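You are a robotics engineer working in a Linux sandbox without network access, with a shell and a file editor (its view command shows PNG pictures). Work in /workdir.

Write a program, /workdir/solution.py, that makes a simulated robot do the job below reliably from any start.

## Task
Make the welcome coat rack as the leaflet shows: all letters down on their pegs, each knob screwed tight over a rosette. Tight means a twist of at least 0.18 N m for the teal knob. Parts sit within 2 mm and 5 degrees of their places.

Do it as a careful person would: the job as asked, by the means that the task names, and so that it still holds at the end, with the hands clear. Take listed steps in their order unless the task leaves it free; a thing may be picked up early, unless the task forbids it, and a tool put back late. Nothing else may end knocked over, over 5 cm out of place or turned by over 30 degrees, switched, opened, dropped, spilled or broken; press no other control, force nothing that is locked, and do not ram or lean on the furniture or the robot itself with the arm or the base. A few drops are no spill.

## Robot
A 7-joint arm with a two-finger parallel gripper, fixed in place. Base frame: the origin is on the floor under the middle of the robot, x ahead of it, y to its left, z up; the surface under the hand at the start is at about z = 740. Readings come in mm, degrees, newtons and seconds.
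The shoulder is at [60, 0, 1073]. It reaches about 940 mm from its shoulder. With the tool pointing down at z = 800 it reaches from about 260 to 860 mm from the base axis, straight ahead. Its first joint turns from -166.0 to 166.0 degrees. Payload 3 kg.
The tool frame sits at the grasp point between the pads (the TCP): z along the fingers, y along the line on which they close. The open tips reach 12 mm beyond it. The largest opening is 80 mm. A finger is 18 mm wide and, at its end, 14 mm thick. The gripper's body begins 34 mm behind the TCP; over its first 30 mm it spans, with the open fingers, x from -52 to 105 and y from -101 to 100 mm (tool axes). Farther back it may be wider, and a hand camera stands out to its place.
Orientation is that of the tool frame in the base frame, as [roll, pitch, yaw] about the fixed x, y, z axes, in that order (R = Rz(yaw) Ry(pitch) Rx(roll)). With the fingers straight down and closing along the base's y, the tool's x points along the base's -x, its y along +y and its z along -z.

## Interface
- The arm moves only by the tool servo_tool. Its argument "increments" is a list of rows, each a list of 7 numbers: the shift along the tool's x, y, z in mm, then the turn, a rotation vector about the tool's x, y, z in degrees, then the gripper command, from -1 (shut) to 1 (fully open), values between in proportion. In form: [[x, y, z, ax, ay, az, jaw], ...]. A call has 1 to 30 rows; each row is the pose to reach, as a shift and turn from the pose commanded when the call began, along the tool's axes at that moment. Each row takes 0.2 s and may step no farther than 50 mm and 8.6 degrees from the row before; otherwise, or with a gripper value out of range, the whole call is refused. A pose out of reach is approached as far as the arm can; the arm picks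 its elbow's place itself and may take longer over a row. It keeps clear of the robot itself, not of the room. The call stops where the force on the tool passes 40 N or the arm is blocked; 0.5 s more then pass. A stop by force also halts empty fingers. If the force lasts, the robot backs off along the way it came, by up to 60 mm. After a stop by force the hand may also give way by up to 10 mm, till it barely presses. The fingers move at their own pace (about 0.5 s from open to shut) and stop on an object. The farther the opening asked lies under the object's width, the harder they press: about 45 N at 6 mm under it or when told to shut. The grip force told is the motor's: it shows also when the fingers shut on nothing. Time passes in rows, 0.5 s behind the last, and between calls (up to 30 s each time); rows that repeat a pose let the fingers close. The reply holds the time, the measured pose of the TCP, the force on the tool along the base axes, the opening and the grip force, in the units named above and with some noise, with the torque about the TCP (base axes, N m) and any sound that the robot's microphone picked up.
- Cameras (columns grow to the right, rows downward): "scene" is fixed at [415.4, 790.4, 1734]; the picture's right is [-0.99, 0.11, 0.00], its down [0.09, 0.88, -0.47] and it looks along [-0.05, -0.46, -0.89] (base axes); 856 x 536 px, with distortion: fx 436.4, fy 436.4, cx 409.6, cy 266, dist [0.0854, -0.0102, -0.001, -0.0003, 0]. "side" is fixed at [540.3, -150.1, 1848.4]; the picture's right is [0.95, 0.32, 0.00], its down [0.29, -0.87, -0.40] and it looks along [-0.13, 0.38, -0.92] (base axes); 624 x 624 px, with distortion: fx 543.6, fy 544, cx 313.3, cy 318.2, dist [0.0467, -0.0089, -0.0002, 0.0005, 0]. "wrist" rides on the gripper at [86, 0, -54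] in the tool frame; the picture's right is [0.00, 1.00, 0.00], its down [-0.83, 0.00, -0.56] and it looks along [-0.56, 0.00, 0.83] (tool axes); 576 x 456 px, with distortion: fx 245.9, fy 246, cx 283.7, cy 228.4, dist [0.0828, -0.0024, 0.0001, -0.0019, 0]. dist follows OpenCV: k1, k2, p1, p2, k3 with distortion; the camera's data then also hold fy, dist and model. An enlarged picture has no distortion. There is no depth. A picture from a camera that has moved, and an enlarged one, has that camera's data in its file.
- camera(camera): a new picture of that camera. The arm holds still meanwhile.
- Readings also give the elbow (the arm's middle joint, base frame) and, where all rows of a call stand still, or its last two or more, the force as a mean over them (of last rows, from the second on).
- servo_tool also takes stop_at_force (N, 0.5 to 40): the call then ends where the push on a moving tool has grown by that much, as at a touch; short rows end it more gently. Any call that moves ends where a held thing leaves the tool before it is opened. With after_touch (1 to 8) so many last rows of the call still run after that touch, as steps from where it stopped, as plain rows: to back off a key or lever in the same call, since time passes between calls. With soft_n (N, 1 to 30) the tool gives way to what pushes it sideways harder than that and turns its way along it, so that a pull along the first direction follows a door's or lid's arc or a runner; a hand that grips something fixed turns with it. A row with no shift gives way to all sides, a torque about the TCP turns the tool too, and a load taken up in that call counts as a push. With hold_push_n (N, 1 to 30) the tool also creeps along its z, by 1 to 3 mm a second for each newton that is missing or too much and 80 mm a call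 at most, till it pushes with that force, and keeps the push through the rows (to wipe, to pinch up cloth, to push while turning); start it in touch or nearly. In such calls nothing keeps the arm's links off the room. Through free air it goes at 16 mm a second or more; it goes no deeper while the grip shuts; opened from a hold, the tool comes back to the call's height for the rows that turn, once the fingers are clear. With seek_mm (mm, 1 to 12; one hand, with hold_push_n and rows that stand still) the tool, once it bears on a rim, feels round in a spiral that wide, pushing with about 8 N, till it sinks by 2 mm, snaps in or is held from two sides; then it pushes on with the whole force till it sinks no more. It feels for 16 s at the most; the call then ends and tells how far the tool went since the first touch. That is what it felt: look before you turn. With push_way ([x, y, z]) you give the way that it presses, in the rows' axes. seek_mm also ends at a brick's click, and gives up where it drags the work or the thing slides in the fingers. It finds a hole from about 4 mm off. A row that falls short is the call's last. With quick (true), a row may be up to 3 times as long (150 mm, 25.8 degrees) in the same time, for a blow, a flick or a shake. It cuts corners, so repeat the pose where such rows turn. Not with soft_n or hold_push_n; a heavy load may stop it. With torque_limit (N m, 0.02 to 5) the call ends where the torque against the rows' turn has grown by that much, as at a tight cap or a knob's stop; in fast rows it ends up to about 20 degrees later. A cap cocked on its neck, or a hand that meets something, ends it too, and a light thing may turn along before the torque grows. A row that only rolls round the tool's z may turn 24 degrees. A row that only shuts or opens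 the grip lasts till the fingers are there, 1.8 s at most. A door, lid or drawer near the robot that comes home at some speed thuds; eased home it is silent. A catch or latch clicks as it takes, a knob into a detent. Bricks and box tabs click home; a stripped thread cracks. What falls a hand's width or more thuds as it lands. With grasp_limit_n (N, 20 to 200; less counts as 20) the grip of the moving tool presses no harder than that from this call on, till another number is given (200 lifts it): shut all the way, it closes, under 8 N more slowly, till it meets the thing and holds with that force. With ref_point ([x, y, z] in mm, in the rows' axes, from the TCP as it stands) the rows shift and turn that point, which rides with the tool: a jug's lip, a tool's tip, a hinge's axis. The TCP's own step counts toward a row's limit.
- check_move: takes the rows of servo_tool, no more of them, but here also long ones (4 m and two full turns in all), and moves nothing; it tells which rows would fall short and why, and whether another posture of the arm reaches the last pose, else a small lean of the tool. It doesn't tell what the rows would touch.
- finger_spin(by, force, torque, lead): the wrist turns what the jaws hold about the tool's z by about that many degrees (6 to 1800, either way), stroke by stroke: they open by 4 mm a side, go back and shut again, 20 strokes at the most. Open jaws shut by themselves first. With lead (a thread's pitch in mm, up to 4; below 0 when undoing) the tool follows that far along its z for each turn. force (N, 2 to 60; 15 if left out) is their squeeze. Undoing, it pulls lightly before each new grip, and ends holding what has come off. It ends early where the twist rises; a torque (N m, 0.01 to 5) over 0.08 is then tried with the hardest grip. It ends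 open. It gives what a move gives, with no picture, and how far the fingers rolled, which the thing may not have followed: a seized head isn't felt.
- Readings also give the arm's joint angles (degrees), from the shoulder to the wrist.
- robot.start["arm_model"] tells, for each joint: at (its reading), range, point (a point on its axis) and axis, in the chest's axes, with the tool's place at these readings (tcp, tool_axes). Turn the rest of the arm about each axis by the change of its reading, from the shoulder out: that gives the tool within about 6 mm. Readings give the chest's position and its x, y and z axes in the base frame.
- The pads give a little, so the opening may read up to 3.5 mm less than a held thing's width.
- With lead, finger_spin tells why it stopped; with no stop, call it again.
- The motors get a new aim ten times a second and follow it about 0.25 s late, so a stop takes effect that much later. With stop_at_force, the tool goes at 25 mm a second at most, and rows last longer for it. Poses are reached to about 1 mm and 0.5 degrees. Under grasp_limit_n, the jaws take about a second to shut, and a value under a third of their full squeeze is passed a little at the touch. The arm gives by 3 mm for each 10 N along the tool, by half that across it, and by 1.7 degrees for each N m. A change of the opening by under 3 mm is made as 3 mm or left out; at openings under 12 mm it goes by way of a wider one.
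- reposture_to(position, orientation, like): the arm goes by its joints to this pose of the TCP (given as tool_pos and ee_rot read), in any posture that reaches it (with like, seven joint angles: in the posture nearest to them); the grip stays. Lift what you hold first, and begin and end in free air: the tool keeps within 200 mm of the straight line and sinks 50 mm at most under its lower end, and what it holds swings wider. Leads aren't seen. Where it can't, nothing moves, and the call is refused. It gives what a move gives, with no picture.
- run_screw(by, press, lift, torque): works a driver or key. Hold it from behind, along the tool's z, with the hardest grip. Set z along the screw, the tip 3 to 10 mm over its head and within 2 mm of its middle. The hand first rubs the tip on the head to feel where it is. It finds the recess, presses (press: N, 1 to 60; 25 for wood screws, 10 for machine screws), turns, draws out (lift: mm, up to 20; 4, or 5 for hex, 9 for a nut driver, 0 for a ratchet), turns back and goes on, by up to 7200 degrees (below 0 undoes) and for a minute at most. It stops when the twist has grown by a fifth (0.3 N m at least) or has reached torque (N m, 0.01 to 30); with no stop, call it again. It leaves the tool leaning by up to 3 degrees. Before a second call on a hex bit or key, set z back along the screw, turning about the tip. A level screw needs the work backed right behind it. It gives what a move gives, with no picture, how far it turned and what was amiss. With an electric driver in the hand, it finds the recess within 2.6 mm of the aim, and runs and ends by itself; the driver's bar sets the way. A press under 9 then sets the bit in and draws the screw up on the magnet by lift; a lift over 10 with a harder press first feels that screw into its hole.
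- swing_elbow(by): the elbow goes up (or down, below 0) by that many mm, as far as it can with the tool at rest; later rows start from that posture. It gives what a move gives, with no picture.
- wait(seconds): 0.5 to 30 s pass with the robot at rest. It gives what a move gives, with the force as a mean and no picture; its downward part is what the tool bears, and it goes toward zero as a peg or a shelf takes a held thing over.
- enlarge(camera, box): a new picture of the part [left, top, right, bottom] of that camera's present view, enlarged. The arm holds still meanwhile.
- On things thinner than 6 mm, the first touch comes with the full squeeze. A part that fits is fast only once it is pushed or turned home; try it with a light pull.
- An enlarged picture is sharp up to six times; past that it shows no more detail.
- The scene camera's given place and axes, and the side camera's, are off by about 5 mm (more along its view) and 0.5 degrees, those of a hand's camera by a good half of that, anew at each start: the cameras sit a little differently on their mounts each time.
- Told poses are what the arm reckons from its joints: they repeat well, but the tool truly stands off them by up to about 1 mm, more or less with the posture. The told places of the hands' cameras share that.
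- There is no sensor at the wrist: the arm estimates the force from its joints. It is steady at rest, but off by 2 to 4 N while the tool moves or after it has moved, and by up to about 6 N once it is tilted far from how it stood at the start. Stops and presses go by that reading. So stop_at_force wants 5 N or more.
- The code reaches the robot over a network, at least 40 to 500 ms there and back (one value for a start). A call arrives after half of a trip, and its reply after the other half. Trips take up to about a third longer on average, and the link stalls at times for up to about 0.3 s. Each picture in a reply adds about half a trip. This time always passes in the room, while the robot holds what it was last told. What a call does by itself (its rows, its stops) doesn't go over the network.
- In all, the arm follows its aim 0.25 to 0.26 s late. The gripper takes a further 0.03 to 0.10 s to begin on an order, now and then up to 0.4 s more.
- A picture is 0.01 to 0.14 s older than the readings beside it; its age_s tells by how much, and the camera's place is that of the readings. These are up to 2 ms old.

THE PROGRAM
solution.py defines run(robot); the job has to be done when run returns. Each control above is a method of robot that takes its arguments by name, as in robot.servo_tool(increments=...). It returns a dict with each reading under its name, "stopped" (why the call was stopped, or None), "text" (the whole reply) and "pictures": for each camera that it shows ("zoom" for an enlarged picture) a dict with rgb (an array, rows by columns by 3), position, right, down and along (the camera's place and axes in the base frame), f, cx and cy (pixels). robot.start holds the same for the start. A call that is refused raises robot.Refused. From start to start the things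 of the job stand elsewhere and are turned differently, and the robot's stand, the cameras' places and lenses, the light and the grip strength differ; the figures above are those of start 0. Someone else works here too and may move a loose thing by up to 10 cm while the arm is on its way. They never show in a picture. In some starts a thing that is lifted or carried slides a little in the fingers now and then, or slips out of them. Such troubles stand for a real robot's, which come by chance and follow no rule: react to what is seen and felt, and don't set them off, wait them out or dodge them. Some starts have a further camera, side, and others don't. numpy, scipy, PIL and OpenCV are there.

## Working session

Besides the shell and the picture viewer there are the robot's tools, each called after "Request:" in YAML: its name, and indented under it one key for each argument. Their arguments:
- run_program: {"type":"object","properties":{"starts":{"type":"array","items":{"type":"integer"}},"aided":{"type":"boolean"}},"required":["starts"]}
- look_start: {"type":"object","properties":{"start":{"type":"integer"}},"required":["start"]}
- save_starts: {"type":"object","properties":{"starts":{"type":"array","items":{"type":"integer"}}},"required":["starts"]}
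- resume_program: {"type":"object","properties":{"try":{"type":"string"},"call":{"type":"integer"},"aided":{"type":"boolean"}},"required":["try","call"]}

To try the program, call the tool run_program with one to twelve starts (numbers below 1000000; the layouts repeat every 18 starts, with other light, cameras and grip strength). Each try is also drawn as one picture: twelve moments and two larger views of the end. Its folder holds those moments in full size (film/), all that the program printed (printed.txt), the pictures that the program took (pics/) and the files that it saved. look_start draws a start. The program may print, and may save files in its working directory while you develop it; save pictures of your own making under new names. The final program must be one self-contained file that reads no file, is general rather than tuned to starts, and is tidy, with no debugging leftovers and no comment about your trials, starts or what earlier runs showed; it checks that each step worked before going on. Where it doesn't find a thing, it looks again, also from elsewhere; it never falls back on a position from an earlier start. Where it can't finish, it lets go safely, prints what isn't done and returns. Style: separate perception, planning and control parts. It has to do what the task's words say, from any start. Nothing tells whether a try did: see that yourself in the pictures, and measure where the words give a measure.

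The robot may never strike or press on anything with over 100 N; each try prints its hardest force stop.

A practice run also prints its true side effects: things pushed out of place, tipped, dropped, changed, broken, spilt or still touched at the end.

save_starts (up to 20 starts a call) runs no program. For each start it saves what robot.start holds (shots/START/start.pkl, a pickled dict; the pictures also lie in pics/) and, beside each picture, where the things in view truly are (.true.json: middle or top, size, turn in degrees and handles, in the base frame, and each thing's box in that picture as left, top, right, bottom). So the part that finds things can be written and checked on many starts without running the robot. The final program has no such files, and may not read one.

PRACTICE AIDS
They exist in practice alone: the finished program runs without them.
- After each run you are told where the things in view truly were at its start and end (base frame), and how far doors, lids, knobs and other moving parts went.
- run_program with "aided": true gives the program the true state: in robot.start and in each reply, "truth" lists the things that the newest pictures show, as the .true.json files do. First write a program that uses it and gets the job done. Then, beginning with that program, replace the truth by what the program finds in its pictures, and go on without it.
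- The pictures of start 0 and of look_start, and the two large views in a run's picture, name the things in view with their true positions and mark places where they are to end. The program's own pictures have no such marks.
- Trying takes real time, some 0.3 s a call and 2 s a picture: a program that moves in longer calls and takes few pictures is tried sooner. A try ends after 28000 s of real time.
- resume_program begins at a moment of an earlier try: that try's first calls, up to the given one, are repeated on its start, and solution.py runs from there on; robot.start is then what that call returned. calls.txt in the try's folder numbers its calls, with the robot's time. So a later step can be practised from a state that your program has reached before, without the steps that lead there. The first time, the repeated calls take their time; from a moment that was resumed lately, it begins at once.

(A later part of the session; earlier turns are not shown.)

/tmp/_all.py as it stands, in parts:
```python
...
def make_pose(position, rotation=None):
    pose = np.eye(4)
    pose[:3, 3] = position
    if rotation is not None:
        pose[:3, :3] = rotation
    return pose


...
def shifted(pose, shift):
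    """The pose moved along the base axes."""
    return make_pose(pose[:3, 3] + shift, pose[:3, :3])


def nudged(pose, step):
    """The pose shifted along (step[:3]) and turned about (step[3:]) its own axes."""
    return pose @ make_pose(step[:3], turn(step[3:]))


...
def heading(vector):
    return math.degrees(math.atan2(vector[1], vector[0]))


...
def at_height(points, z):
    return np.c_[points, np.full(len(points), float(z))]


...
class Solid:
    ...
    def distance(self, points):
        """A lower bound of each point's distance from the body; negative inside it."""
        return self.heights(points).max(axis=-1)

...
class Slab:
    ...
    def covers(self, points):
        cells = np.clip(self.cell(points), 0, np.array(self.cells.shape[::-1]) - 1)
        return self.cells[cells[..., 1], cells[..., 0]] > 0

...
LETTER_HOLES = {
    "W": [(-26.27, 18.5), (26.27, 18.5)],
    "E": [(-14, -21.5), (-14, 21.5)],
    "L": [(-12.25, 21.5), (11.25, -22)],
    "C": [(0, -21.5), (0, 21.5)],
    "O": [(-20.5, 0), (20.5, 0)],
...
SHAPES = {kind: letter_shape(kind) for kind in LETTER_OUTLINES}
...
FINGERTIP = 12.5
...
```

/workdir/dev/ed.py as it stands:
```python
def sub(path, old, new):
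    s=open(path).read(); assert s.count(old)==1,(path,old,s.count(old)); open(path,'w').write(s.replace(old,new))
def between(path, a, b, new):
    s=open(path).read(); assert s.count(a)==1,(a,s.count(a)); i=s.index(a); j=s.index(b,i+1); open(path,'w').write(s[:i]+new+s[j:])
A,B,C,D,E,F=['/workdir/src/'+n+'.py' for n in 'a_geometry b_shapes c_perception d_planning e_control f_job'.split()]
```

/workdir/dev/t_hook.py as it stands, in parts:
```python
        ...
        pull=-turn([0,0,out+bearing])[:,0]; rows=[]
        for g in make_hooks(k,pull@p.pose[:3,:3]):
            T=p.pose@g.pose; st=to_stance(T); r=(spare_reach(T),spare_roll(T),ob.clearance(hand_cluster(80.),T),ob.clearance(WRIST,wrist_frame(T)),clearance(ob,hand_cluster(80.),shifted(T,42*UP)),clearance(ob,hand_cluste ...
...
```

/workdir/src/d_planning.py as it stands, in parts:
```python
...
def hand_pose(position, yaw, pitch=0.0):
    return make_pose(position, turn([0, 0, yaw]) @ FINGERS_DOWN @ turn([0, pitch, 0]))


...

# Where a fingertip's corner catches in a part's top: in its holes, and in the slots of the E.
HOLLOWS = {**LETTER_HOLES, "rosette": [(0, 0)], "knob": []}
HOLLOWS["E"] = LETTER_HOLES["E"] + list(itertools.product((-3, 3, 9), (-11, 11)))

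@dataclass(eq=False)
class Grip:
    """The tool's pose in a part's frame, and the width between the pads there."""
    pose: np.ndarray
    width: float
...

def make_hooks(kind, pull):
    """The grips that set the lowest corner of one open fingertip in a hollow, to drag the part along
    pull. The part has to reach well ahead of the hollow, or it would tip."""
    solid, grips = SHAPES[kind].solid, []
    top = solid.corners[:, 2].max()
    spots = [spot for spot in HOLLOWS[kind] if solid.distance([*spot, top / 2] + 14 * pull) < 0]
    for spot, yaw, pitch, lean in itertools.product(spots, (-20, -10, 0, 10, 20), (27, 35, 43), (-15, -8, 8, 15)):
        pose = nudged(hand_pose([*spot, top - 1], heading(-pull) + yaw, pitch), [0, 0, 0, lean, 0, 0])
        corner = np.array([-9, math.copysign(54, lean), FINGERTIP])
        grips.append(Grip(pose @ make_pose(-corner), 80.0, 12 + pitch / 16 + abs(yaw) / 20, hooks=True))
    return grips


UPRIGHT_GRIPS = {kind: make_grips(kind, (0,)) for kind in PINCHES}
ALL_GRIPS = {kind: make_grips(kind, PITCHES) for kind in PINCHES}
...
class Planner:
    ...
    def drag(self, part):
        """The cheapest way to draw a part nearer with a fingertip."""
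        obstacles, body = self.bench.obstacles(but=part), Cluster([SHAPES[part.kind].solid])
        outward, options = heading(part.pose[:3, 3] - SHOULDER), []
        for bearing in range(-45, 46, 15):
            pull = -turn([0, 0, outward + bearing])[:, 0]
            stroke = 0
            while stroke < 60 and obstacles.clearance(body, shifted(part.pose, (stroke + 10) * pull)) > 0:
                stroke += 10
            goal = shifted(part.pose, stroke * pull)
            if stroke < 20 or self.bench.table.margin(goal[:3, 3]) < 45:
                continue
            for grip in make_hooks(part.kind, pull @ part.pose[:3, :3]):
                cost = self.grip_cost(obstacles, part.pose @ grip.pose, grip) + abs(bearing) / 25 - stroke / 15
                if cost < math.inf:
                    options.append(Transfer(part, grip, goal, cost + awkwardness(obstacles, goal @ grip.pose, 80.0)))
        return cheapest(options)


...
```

View /tmp/m.png

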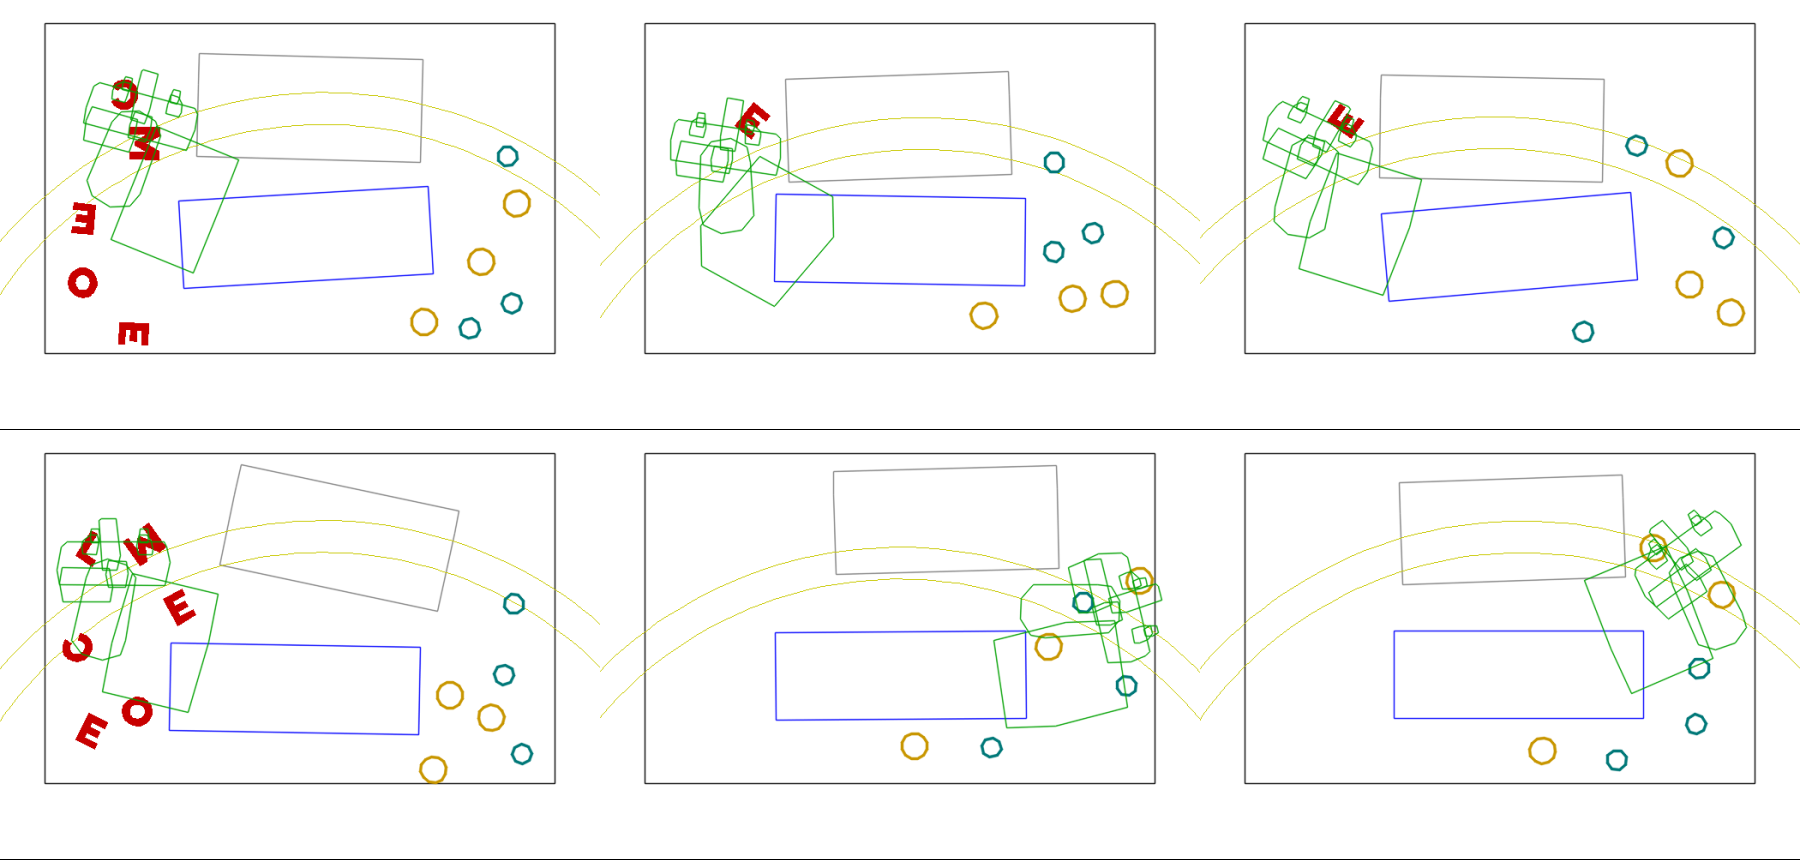

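```bash
cd /workdir/dev && python3 - <<'EOF'
from ed import *
between(D,'\n# Where a fingertip\'s corner catches','\n\n@dataclass(eq=False)\nclass Grip','')
between(D,'def make_hooks(kind, pull):','UPRIGHT_GRIPS =','''def catching_spots(kind, pull):
    """Where a fingertip's corner can drag a flat part along pull: in a hole or behind an inner wall,
    with so much of the part ahead of it that it does not tip."""
    slab, solid = SHAPES[kind].pieces[0], SHAPES[kind].solid
    beside = (slab.points + 4.5 * slab.out)[::3]
    inner = beside[(solid.distance(at_height(beside, 1)) < 0) & ~slab.covers(beside)]
    spots = np.vstack([LETTER_HOLES.get(kind, (0, 0)), inner])
    return spots[slab.covers(spots + 6.5 * pull) & (solid.distance(at_height(spots + 14 * pull, 1)) < 0)]


def make_hooks(kind, pull):
    """The grips that set the lowest corner of one open fingertip in a catching spot."""
    top, grips = SHAPES[kind].corners[:, 2].max(), []
    for yaw, pitch, lean in itertools.product((-20, -10, 0, 10, 20), (27, 35, 43), (-15, -8, 8, 15)):
        pose = nudged(hand_pose([0, 0, top - 1], heading(-pull) + yaw, pitch), [0, 0, 0, lean, 0, 0])
        pose = pose @ make_pose([9, -math.copysign(54, lean), -FINGERTIP])
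        for x, y in catching_spots(kind, pull):
            off_centre = abs(x * pull[1] - y * pull[0])
            cost = 12 + pitch / 16 + abs(yaw) / 20 + off_centre / 10
            grips.append(Grip(shifted(pose, [x, y, 0]), 80.0, cost, hooks=True))
    return grips


''')
sub(D,'''        """The cheapest way to draw a part nearer with a fingertip."""
''','''        """The cheapest way to draw a flat part nearer with a fingertip."""
        if part.kind == "knob":
            return None
''')
sub(D,'make_hooks(part.kind, pull @ part.pose[:3, :3])','make_hooks(part.kind, pull @ part.pose[:3, :2])')
EOF
sed -i 's/pull@p.pose\[:3,:3\]/pull@p.pose[:3,:2]/' t_hook.py; sed -n 78,100p ../src/d_planning.py; python3 t_hook.py; time python3 t_plan.py 1 2 15 16 17
```

```text
    return ROLL_RANGE - abs(roll + (twist - roll + 180) % 360 - 180 - MIDDLE_ROLL)


# ---- grips

LOOK_HEIGHT = 42.0

# Where on a part the pads close (x, y), along which heading, and on what width; the best first.
PINCHES = {
    "W": [(-21.75, 0, 90, 56), (21.75, 0, 90, 56), (0, 22, 0, 71.6)],
    "E": [(-4, 0, 90, 56), (-11, 0, 90, 56), (9, 0, 90, 56), (-3.5, 0, 0, 34.2),
          (-0.55, -20, 0, 40.1), (-0.55, 20, 0, 40.1)],
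    "L": [(-11, 0, 90, 56), (-0.3, -21, 0, 37), (-12.2, 14, 0, 13.2)],
    "C": [(0, 0, across, 55.5) for across in (90, 80, 100, 70, 110, 60, 120, 50, 130)],
    "O": [(0, 0, across, 55.2) for across in sorted(range(0, 180, 10), key=lambda a: abs(a - 90))],
    "M": [(-22, 0, 90, 56), (22, 0, 90, 56), (0, 0, 0, 60.1), (0, -18, 0, 60.1), (0, 18, 0, 60.1)],
    "rosette": [(0, 0, across, 47.1) for across in range(15, 180, 30)],
    "knob": [(0, 0, across, 36.1) for across in range(0, 180, 10)],
}
PITCHES = (0, 12, -12, 22, -22, 30, 36, 42, 47)


@dataclass(eq=False)
15 -45 [32, 16, 6] [(12, 113, 13, 35, 13, 12, 320, 43, -12)]
15 -30 [32, 14, -2] [(12, 11, 15, 26, 43, 15, 352, 43, 12)]
15 -15 [32, 12, -6] [(11, 27, 23, 12, 39, 12, 354, 35, 6)]
15 0 [32, 14, -4] [(13, 14, 23, 13, 39, 13, 359, 35, 6)]
15 15 [32, 16, 1] [(11, 27, 23, 12, 39, 11, 354, 35, 6)]
15 30 [32, 20, 9] [(3, 2, 30, 45, 48, 17, 368, 27, 7)]
15 45 [32, 25, 18] [(9, 20, 0, 44, 13, -7, 45, 35, 6)]
1 -45 [27, 35, 44] [(5, 96, 8, 5, 8, 7, 324, 35, 6)]
1 -30 [27, 30, 34] [(4, 116, 13, 4, 13, 7, 319, 43, 6)]
1 -15 [27, 25, 23] [(1, 49, 4, 27, 4, 2, 342, 27, 7)]
16 -45 [26, 34, 42] [(8, 130, 10, 17, 10, 21, 308, 43, 12)]
16 -30 [26, 29, 32] [(16, 125, 7, 7, 7, 10, 313, 43, 12)]
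16 -15 [26, 24, 22] [(1, 67, 7, 25, 7, 4, 333, 27, 7)]
16 0 [26, 19, 12] [(4, 58, 7, 27, 7, -3, 338, 27, 7)]
2 -45 [47, 50, 59] [(25, 126, 24, 40, 49, 32, 303, 43, -6)]
2 -30 [47, 45, 52] [(25, 117, 19, 38, 49, 29, 315, 43, -12)]
2 -15 [47, 40, 42] [(9, 105, 15, 25, 39, 15, 332, 43, -12)]
2 0 [47, 35, 32] [(11, 100, 15, 10, 39, 15, 337, 43, -12)]
17 -45 [18, 38, 30] [(20, 113, 1, 40, 1, 0, 321, 43, -12)]
17 -30 [18, 36, 29] [(14, 116, 4, 39, 4, 0, 316, 43, -12)]
17 -15 [18, 33, 35] [(20, 113, 1, 40, 1, 13, 321, 43, -12)]
17 0 [18, 29, 39] [(18, 14, 0, 7, 0, 1, 359, 35, 6)]
17 15 [18, 24, 30] [(1, 28, -2, 40, -2, 5, 353, 27, 7)]
17 30 [18, 19, 19] [(22, -6, -5, 22, -5, -5, 369, 35, 6)]
13 30 [25, 29, 32] [(38, 36, 9, 50, 9, 14, 49, 43, -6)]
13 45 [25, 34, 42] [(31, 48, 13, 52, 13, 17, 61, 43, -12)]
1 10s W4 E2 L5 C3 O4 M3 <EHOOK p43 r313>311 R895>843 d60 c16> <E p22 r295>291 R817>787 d60 c6> E4 r3 r2 r2 k0 k0 k1 worst 9
2 11s W2 E3 <LHOOK p27 r331>329 R847>793 d60 c11> <L p-22 r205>206 R836>782 d60 c4> L2 C3 O4 <M p-12 r192>192 R831>771 d60 c5> M3 E3 r3 r2 r2 k0 k0 k0 worst 9
15 13s W4 E3 L3 <CHOOK p43 r314>311 R854>809 d60 c14> <C p-22 r200>170 R857>732 d125 c10> C6 O3 <M p-12 r153>122 R782>789 d0 c3> M3 E3 r2 r2 r2 k0 k0 k0 worst 8
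16 19s W4 E4 L4 C3 O3 <M p-22 r158>160 R834>785 d60 c4> M3 <EHOOK p35 r320>317 R884>832 d60 c15> <E p47 r301>299 R807>786 d35 c8> E2 r3 [route 4 n2] [route 4 n2] r4 r5 k0 k0 k5 worst 4
17 5s W3 E4 L3 C4 O2 M3 E4 r2 r2 [route 1 n2] <rHOOK p43 r321>320 R887>828 d60 c17> <r p-12 r146>145 R864>739 d125 c4> r2 k0 k0 k1 worst 1
real	0m59.163s
user	0m58.236s
sys	0m0.616s
```

```bash
cd /workdir && cat build.sh && wc -l src/*.py && cat dev/shim.py && cat src/a_geometry.py src/b_shapes.py
```

```text
#!/bin/bash
# build.sh [final | dev | exp FILE]
cd /workdir
case "$1" in
 final) cat src/*.py > solution.py;;
 exp) cat src/[a-e]_*.py $2 dev/shim.py > solution.py;;
 *) cat src/*.py dev/shim.py > solution.py;;
esac
python3 -m py_compile solution.py && wc -l solution.py
  174 src/a_geometry.py
  263 src/b_shapes.py
  350 src/c_perception.py
  387 src/d_planning.py
  109 src/e_control.py
  373 src/f_job.py
 1656 total


# ---- development shim
import pickle as _pk, time as _tm
_log = open('log.txt', 'w', buffering=1)
def log(*a): print(*a, file=_log)
np.set_printoptions(precision=2, suppress=True, linewidth=200)
class _Spy:
    def __init__(s, robot): s._r = robot; s.start = robot.start; s.Refused = robot.Refused; s.n = 0; s.last = robot.start; s.truth = robot.start.get('truth')
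    def __getattr__(s, name):
        def call(**kw):
            s.n += 1
            try: r = getattr(s._r, name)(**kw)
            except s.Refused as e: log('REFUSED', name, e); print('refused', name); s.n -= 1; raise
            if name in ('camera', 'enlarge'):
                d = dict(r); d['reading'] = {k: v for k, v in s.last.items() if k != 'pictures'}; d['load'] = _state.get('arm') and _state['arm'].load and (_state['arm'].load.kind, _state['arm'].load.pose); d['mount'] = _state.get('arm') and _state['arm'].mount
                _pk.dump(d, open(f'v{s.n:04d}.pkl', 'wb')); log(f'#{s.n} picture {kw}'); s.truth = r.get('truth')
            elif name == 'check_move': log(f'#{s.n} check', r['text'])
            else:
                s.last = r; o = {k: v for k, v in kw.items() if k not in ('increments', 'position', 'orientation', 'like')}
                extra = [x for x in r['text'].split('\n') if not any(x.startswith(k) for k in ('time', 'tool_pos', 'ee_rot', 'ft_force', 'moment', 'finger_gap', 'grip_force', 'chest', 'joints allow', 'elbow', 'joint angles', 'mean force')) and 'so far' not in x]
                log(f'#{s.n} t{r["time"]} {name[:5]} n{len(kw.get("increments", []))}', o or '', r['tool_pos'], r['ee_rot'], 'F', r['ft_force'], 'gap', r['finger_gap'], 'j', [round(x) for x in r['joint angles']], *extra)
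            return r
        return call
_state = {}
_init = Arm.__init__
def _init2(self, robot): _init(self, robot); _state['arm'] = self
Arm.__init__ = _init2
_fit = fit_shape
def fit_shape(view, shape, guess, spread, pivot=None, screens=(), search=True):
    f = _fit(view, shape, guess, spread, pivot, screens, search)
    if not _state.get('quiet'):
        name = [k for k, v in SHAPES.items() if v is shape] or ['plank']
        p = guess if pivot is None else pivot
        log('   fit', name[0], f'{f.support:.2f}/{f.edge_count}', step_between(p, f.pose @ invert(guess) @ p), 'at', f.pose[:3, 3])
    return f
_find = find_parts
def find_parts(*a, **k):
    _state['quiet'] = True; r = _find(*a, **k); _state['quiet'] = False
    log('   parts', [(p.kind, *np.round(p.pose[:2, 3]).astype(int).tolist()) for p in r]); return r
def _traced(cls, name, show=lambda *a: ''):
    inner = getattr(cls, name)
    def outer(self, *a, **k):
        log(f'>> {name}', show(*a))
        try: return inner(self, *a, **k)
        except Setback as e:
            if not getattr(e, 'seen', 0):
                e.seen = 1; log('!! SETBACK', e); print(f'#{_state["arm"].robot.n} {name}: {str(e)[:70]}')
            raise
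    setattr(cls, name, outer)
def _tr(t):
    a, b = to_stance(t.pick_pose), to_stance(t.goal @ t.grip.pose)
    return f'{t.part.kind} {"seat" if t.seat else "HOOK" if t.grip.hooks else "RELOC"} cost {t.cost:.1f} from {a.round(0)} to {b.round(0)} width {t.grip.width}'
if 'Job' in globals():
    _traced(Job, 'fill', lambda s: f'{s.kind} {s.place}'); _traced(Job, 'carry_out', _tr)
    for _n in ('approach', 'recover', 'prepare', 'thread_on', 'screw_tight', 'lay_down', 'withdraw', 'park'): _traced(Job, _n)
_run = run
def run(robot):
    _run(_Spy(robot))
"""Assembles the WELCOME coat rack: letters on their pegs, then rosettes, then knobs.

The file has five parts: geometry, shapes, perception, planning and control, and ends with the job
itself. Lengths are in mm, angles in degrees, and poses are 4 x 4 matrices in the base frame.
"""
import collections
import contextlib
import functools
import itertools
import math
from dataclasses import dataclass, field

import cv2
import numpy as np
from scipy.ndimage import gaussian_filter1d, map_coordinates
from scipy.optimize import least_squares
from scipy.spatial import ConvexHull
from scipy.spatial.transform import Rotation


# ======================================================================================
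# Geometry
# ======================================================================================

UP = np.array([0.0, 0.0, 1.0])


def turn(rotvec):
    return Rotation.from_rotvec(np.asarray(rotvec, float), degrees=True).as_matrix()


def turn_vector(rotation):
    return Rotation.from_matrix(rotation).as_rotvec(degrees=True)


def make_pose(position, rotation=None):
    pose = np.eye(4)
    pose[:3, 3] = position
    if rotation is not None:
        pose[:3, :3] = rotation
    return pose


def level_pose(x, y, z, yaw=0.0):
    return make_pose([x, y, z], turn([0, 0, yaw]))


def shifted(pose, shift):
    """The pose moved along the base axes."""
    return make_pose(pose[:3, 3] + shift, pose[:3, :3])


def nudged(pose, step):
    """The pose shifted along (step[:3]) and turned about (step[3:]) its own axes."""
    return pose @ make_pose(step[:3], turn(step[3:]))


def step_between(start, end):
    """The step by which nudged() takes start to end."""
    change = invert(start) @ end
    return np.r_[change[:3, 3], turn_vector(change[:3, :3])]


def invert(pose):
    return make_pose(-pose[:3, :3].T @ pose[:3, 3], pose[:3, :3].T)


def apply(pose, points):
    return np.asarray(points, float) @ pose[:3, :3].T + pose[:3, 3]


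def unit(vectors):
    return vectors / np.maximum(np.linalg.norm(vectors, axis=-1, keepdims=True), 1e-9)


def heading(vector):
    return math.degrees(math.atan2(vector[1], vector[0]))


def angle_between(a, b):
    return math.degrees(math.acos(np.clip(unit(a) @ unit(b), -1, 1)))


def level_distance(a, b):
    return float(np.linalg.norm(a[:2, 3] - b[:2, 3]))


def at_height(points, z):
    return np.c_[points, np.full(len(points), float(z))]


def arc(rx, ry, start=0.0, end=360.0, count=48, centre=(0.0, 0.0)):
    angles = np.radians(np.linspace(start, end, count, endpoint=abs(end - start) < 360))
    return np.c_[rx * np.cos(angles), ry * np.sin(angles)] + centre


def box_corners(xs, ys, zs):
    return np.array(list(itertools.product(xs, ys, zs)), float)


def along_loop(corners, spacing):
    """Evenly spaced places on a closed polygon, each as (side number, share of that side)."""
    lengths = np.linalg.norm(np.roll(corners, -1, axis=0) - corners, axis=1)
    ends = np.r_[0, np.cumsum(lengths)]
    places = np.arange(spacing / 2, ends[-1], spacing)
    side = np.searchsorted(ends, places, side="right") - 1
    return side, ((places - ends[side]) / lengths[side])[:, None]


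def loop_points(corners, spacing):
    """Evenly spaced points of a closed polygon, with its direction at each."""
    side, share = along_loop(corners, spacing)
    steps = (np.roll(corners, -1, axis=0) - corners)[side]
    return corners[side] + share * steps, unit(steps)


def revolved(profile, count, centre=(0.0, 0.0)):
    """Points of the surface that a list of (radius, height) sweeps about an upright axis."""
    return np.vstack([at_height(arc(r, r, count=count, centre=centre), z) for r, z in profile])


@dataclass
class Solid:
    """A convex body: its corners, the planes that bound it, and a margin all round."""
    corners: np.ndarray
    planes: np.ndarray
    margin: float = 0.0

    @classmethod
    def around(cls, points):
        hull = ConvexHull(points)
        return cls(hull.points[hull.vertices], np.unique(hull.equations.round(4), axis=0))

    def at(self, pose):
        return Solid(apply(pose, self.corners), self.planes @ invert(pose), self.margin)

    def grown(self, margin):
        return Solid(self.corners, self.planes, self.margin + margin)

    def heights(self, points):
        return points @ self.planes[:, :3].T + self.planes[:, 3] - self.margin

    def distance(self, points):
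        """A lower bound of each point's distance from the body; negative inside it."""
        return self.heights(points).max(axis=-1)

    def hides(self, points, eye):
        """For each point, whether the body lies between it and the eye."""
        near, far = self.heights(points), self.heights(eye)
        with np.errstate(divide="ignore", invalid="ignore"):
            crossing = near / (near - far)
        enter = np.where(near > 0, np.where(far > 0, np.inf, crossing), 0).max(axis=1)
        leave = np.where((near <= 0) & (far > 0), crossing, 1).min(axis=1)
        return enter < leave


class Cluster:
    """Several solids, stacked so that distances to them are quick to find."""

    def __init__(self, solids):
        self.corners = np.vstack([solid.corners for solid in solids])
        self.planes = np.vstack([solid.planes for solid in solids])
        self.margins = np.array([solid.margin for solid in solids])
        self.first_corners = np.cumsum([0] + [len(solid.corners) for solid in solids[:-1]])
        self.first_planes = np.cumsum([0] + [len(solid.planes) for solid in solids[:-1]])

    def separations(self, other, pose):
        heights = apply(pose, other.corners) @ self.planes[:, :3].T + self.planes[:, 3]
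        return np.maximum.reduceat(np.minimum.reduceat(heights, other.first_corners), self.first_planes, 1)

    def clearance(self, other, pose):
        """A lower bound of the distance to another cluster that stands at this pose."""
        gaps = np.maximum(self.separations(other, pose), other.separations(self, invert(pose)).T)
        return float((gaps - self.margins - other.margins[:, None]).min())


# ======================================================================================
# Shapes: what the kit, the leaflet and the hand look like
# ======================================================================================

class Slab:
    """Flat-topped material inside closed outlines, which have the material on their left."""

    def __init__(self, outlines, top, rounding, bottom=0.0, spacing=2.0, slack=0.25, crease=False):
        samples = [loop_points(outline, spacing) for outline in outlines]
        self.points, self.along = (np.vstack(column) for column in zip(*samples))
        self.out = self.along[:, ::-1] * [1, -1]
        self.top, self.bottom, self.rounding = top, bottom, rounding
        self.slack, self.crease = slack, crease
        self.origin = self.points.min(axis=0) - 3
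        self.cells = np.zeros(self.cell(self.points.max(axis=0) + 3)[::-1], np.uint8)
        cv2.fillPoly(self.cells, [self.cell(outline) for outline in outlines], 1)

    def cell(self, points):
        return np.round(2 * (points - self.origin)).astype(np.int32)

    def covers(self, points):
        cells = np.clip(self.cell(points), 0, np.array(self.cells.shape[::-1]) - 1)
        return self.cells[cells[..., 1], cells[..., 0]] > 0

    def edges(self, eye):
        """Points and directions of the edges that an eye at this place sees."""
        sight = eye - at_height(self.points, self.top)
        lean = np.arctan2(-(sight[:, :2] * self.out).sum(axis=1), sight[:, 2])
        facing = lean < 0
        rim = np.where(facing, math.pi / 4, lean)
        upper = np.c_[self.points + self.out * self.rounding * (np.cos(rim)[:, None] - 1),
                      self.top + self.rounding * (np.sin(rim) - 1)]
        lower = at_height(self.points, self.bottom)
        rise = (eye - lower)[:, :2] * (self.top - self.bottom) / (eye[2] - self.bottom)
        shaded = self.covers(self.points + self.out + rise * np.linspace(0, 1.1, 6)[:, None, None])
        see_upper = ~facing | (self.crease & (lean < -0.3))
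        see_lower = facing & ~shaded.any(axis=0)
        along = at_height(self.along, 0)
        return (np.vstack([upper[see_upper], lower[see_lower]]),
                np.vstack([along[see_upper], along[see_lower]]))


class Turned:
    """A convex solid of revolution, seen by its silhouette."""

    def __init__(self, profile, centre=(0.0, 0.0), spacing=2.0, slack=0.25):
        self.points = revolved(profile, 40, centre)
        self.spacing, self.slack = spacing, slack

    def edges(self, eye):
        sight = self.points - eye
        middle = sight.mean(axis=0)
        axes = np.linalg.svd(middle[None])[2]
        flat = sight @ axes[1:].T * (middle @ middle / (sight @ middle))[:, None]
        hull = cv2.convexHull(flat.astype(np.float32), returnPoints=False).ravel()
        side, share = along_loop(flat[hull], self.spacing)
        first, second = self.points[hull[side]], self.points[np.roll(hull, -1)[side]]
        return first + share * (second - first), unit(second - first)


class Line:
    """A closed line that shows from everywhere above, such as the rim of a hole."""

    def __init__(self, corners, spacing=1.5, slack=0.25):
        self.points, self.along = loop_points(corners, spacing)
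        self.slack = slack

    def edges(self, _eye):
        return self.points, self.along


@dataclass
class Shape:
    """A thing's edges and its convex hull, in its own frame."""
    pieces: list
    corners: np.ndarray
    screens: list = field(default_factory=list)

    def __post_init__(self):
        self.solid = Solid.around(self.corners)

    def edges(self, eye):
        found = [piece.edges(eye) for piece in self.pieces]
        points, along = (np.vstack(column) for column in zip(*found))
        slack = np.concatenate([np.full(len(f[0]), p.slack) for f, p in zip(found, self.pieces)])
        seen = np.ones(len(points), bool)
        for screen in self.screens:
            seen &= ~screen.hides(points, eye)
        return points[seen], along[seen], slack[seen]


def mirrored(right_half):
    """A whole outline from its right half, which starts and ends on the axis of symmetry."""
    half = np.array(right_half, float)
    return np.vstack([half, half[-2:0:-1] * [-1, 1]])


def ring(radius, height, centre=(0.0, 0.0)):
    return Line(at_height(arc(radius, radius, centre=centre), height))


LETTER_THICKNESS = 16.0
LETTER_OUTLINES = {
    "W": [mirrored([(0, -5.3), (10.0, -28), (21.2, -28), (35.8, 28), (22.1, 28), (13.8, -3.7),
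                    (3.9, 18.7), (0, 18.7)])],
    "E": [np.array([(-20.6, -28), (19.5, -28), (19.5, -15.9), (-7.45, -15.9), (-7.45, -6.05),
                    (13.6, -6.05), (13.6, 6.05), (-7.45, 6.05), (-7.45, 15.9), (19.5, 15.9),
                    (19.5, 28), (-20.6, 28)])],
    "L": [np.array([(-18.8, -28), (18.25, -28), (18.25, -15.8), (-5.65, -15.8), (-5.65, 28),
                    (-18.8, 28)])],
    "C": [np.vstack([arc(25.95, 28.0, 30.8, 329.2), arc(12.95, 14.9, 331, 29)])],
    "O": [arc(27.1, 28.05), arc(13.85, 14.85)[::-1]],
    "M": [mirrored([(0, -17.5), (3.2, -17.5), (16.8, 5.0), (16.8, -28), (30.05, -28), (30.05, 28),
                    (15.1, 28), (0, 2.85)])],
}
LETTER_HOLES = {
    "W": [(-26.27, 18.5), (26.27, 18.5)],
    "E": [(-14, -21.5), (-14, 21.5)],
    "L": [(-12.25, 21.5), (11.25, -22)],
    "C": [(0, -21.5), (0, 21.5)],
    "O": [(-20.5, 0), (20.5, 0)],
    "M": [(-23.5, -21.5), (23.5, -21.5)],
}


def letter_shape(kind):
    outlines = LETTER_OUTLINES[kind]
    holes = [ring(3.08, LETTER_THICKNESS, centre) for centre in LETTER_HOLES[kind]]
    hull = cv2.approxPolyDP(cv2.convexHull(outlines[0].astype(np.float32)), 0.5, True)[:, 0]
    return Shape([Slab(outlines, LETTER_THICKNESS, 0.8, crease=True), *holes],
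                 np.vstack([at_height(hull, 0), at_height(hull, LETTER_THICKNESS)]))


def rosette_shape():
    circle = arc(1, 1, count=144)
    scallop = circle * (1 + 0.029 * np.cos(12 * np.arctan2(circle[:, 1:], circle[:, :1])))
    creases = [Line(at_height(radius * scallop, z), spacing=3.0) for radius, z in ((21.16, 10), (17.12, 8.45))]
    return Shape([Slab([23.7 * scallop], 8.0, 0.0, bottom=0.85, crease=True), *creases, ring(3.34, 10.0)],
                 revolved([(24.4, 0), (24.4, 10)], 12))


KNOB_FOOT = [(10.55, 0), (8.9, 6)]
KNOB_NECK = [(8.6, 2), (8, 9), (9, 14)]
KNOB_BULB = [(8.8, 12.5), (12.9, 15.9), (17.3, 20.5), (18.05, 27.7), (15, 34), (5.35, 36.5)]


def knob_shape():
    screens = [Solid.around(revolved(p, 12)).grown(-0.2) for p in (KNOB_NECK, KNOB_BULB)]
    return Shape([Turned(KNOB_FOOT, spacing=1.0), Turned(KNOB_BULB, slack=0.5), ring(15, 34), ring(5.35, 36.5)],
                 revolved([(11, 0), (18.7, 21), (18.7, 29), (13, 37)], 8), screens)


SHAPES = {kind: letter_shape(kind) for kind in LETTER_OUTLINES}
SHAPES.update(rosette=rosette_shape(), knob=knob_shape())
ROUND_KINDS = ("rosette", "knob")
TWIN_YAWS = {"O": (0, 180), "rosette": range(0, 360, 30), "knob": range(0, 360, 30)}


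def nearest_twin(kind, pose, other):
    """Of the poses in which a part looks the same as in this one, the nearest to the other."""
    twins = [pose @ level_pose(0, 0, 0, yaw) for yaw in TWIN_YAWS.get(kind, (0,))]
    return max(twins, key=lambda twin: twin[:3, 0] @ other[:3, 0])


@dataclass(eq=False)
class Part:
    kind: str
    pose: np.ndarray

    @property
    def solid(self):
        return SHAPES[self.kind].solid.at(self.pose)


@dataclass(eq=False)
class Seat:
    """A place in the plank's frame (origin on its top face) and the kind of part that goes there."""
    kind: str
    place: tuple
    filled: bool = False


def leaflet_steps():
    """The seats, grouped and ordered as the steps of the leaflet."""
    word = [Seat(kind, (x, 35.0, 0.0)) for kind, x in
            zip("WELCOME", (-168.5, -103.0, -54.75, -0.5, 56.5, 123.5, 184.0))]
    studs = [(x, -41.0) for x in (-145.0, 0.0, 145.0)]
    return [word[:3], word[3:],
            [Seat("rosette", (*stud, 0.0)) for stud in studs],
            [Seat("knob", (*stud, 10.0)) for stud in studs]]


PLANK_HALF = np.array([235.0, 82.5])
PLANK_THICKNESS = 22.0
PEG = [(2.55, 0), (2.55, 13.75), (1.6, 15.3)]
STUD = [(3.1, 0), (3.1, 18.7), (2.1, 20.5)]
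THREAD_PITCH = 1.0
THREAD_LENGTH = 6.1
PINS = [(PEG, np.add(seat.place[:2], hole)) for step in leaflet_steps()[:2] for seat in step
        for hole in LETTER_HOLES[seat.kind]]
PINS += [(STUD, np.array(seat.place[:2])) for seat in leaflet_steps()[2]]


def plank_shape():
    notches = [arc(18, 18, start, start - 90, 6, PLANK_HALF * corner) for start, corner in
               ((270, (1, 1)), (360, (-1, 1)), (90, (-1, -1)), (180, (1, -1)))]
    body = Slab([np.vstack(notches) - [0, 0.3]], 0.0, 3.2, bottom=-PLANK_THICKNESS, spacing=6.0, slack=0.6)
    return Shape([body, *(Turned(profile, centre) for profile, centre in PINS)],
                 box_corners(*(PLANK_HALF[:, None] * [-1, 1]), (-PLANK_THICKNESS, 0)))


PLANK = plank_shape()
PIN_SOLIDS = [Solid.around(revolved(profile, 4, centre)) for profile, centre in PINS]


class Rack:
    """The plank with the parts that sit on it. They have some play, so their edges count for less."""

    def __init__(self, seats):
        self.members = [(SHAPES[seat.kind], np.array(seat.place)) for seat in seats]
        self.solids = [shape.solid.at(make_pose(place)) for shape, place in self.members]

    def edges(self, eye):
        found = [(None, *PLANK.edges(eye))]
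        for (shape, place), solid in zip(self.members, self.solids):
            points, along, slack = (column[::3] for column in shape.edges(eye - place))
            found.append((solid, points + place, along, slack + 0.5))
        kept = []
        for own, points, along, slack in found:
            seen = np.ones(len(points), bool)
            for solid in self.solids:
                if solid is not own:
                    seen &= ~solid.hides(points, eye)
            kept.append((points[seen], along[seen], slack[seen]))
        return tuple(np.concatenate(column) for column in zip(*kept))


LEAFLET_HALF_WIDTH = 210.0
LEAFLET = Solid.around([(x, y, z) for x in (-LEAFLET_HALF_WIDTH, LEAFLET_HALF_WIDTH)
                        for y, z in ((0, 0), (193, 0), (135, 265), (150, 265))])


FINGERTIP = 12.5
HAND_BODY = Solid.around(np.vstack([box_corners((-20, 20), (-93, 93), (-34,)),
                                    box_corners((-20, 20), (-101, 101), (-48, -110))]))
HAND_FITTINGS = [
    Solid.around(box_corners((-53, -20), (-17, 17), (-45, -82))),
    Solid.around([(x, y, z) for x, z in ((20, -70), (95, -49), (110, -69), (91, -83), (20, -110))
                  for y in (-14, 14)]),
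    Solid.around(box_corners((-25, 25), (-90, 0), (-110, -150))),
    Solid.around(revolved([(48, -110), (52, -280)], 8))]
WRIST = Cluster([Solid.around(box_corners((-200, -33), (-130, 65), (-150, -280)))])


def hand_solids(opening):
    """The pads and shanks of both fingers and the gripper's body, in the tool frame."""
    half = opening / 2
    pad = box_corners((-9, 9), (half, half + 14), (-6, FINGERTIP))
    shank = np.vstack([box_corners((-9, 9), (half, half + 14), (-4,)),
                       box_corners((-11, 11), (half, half + 26), (-22, -36))])
    return [Solid.around(block * [1, side, 1]) for side in (-1, 1) for block in (pad, shank)] + [HAND_BODY]
```

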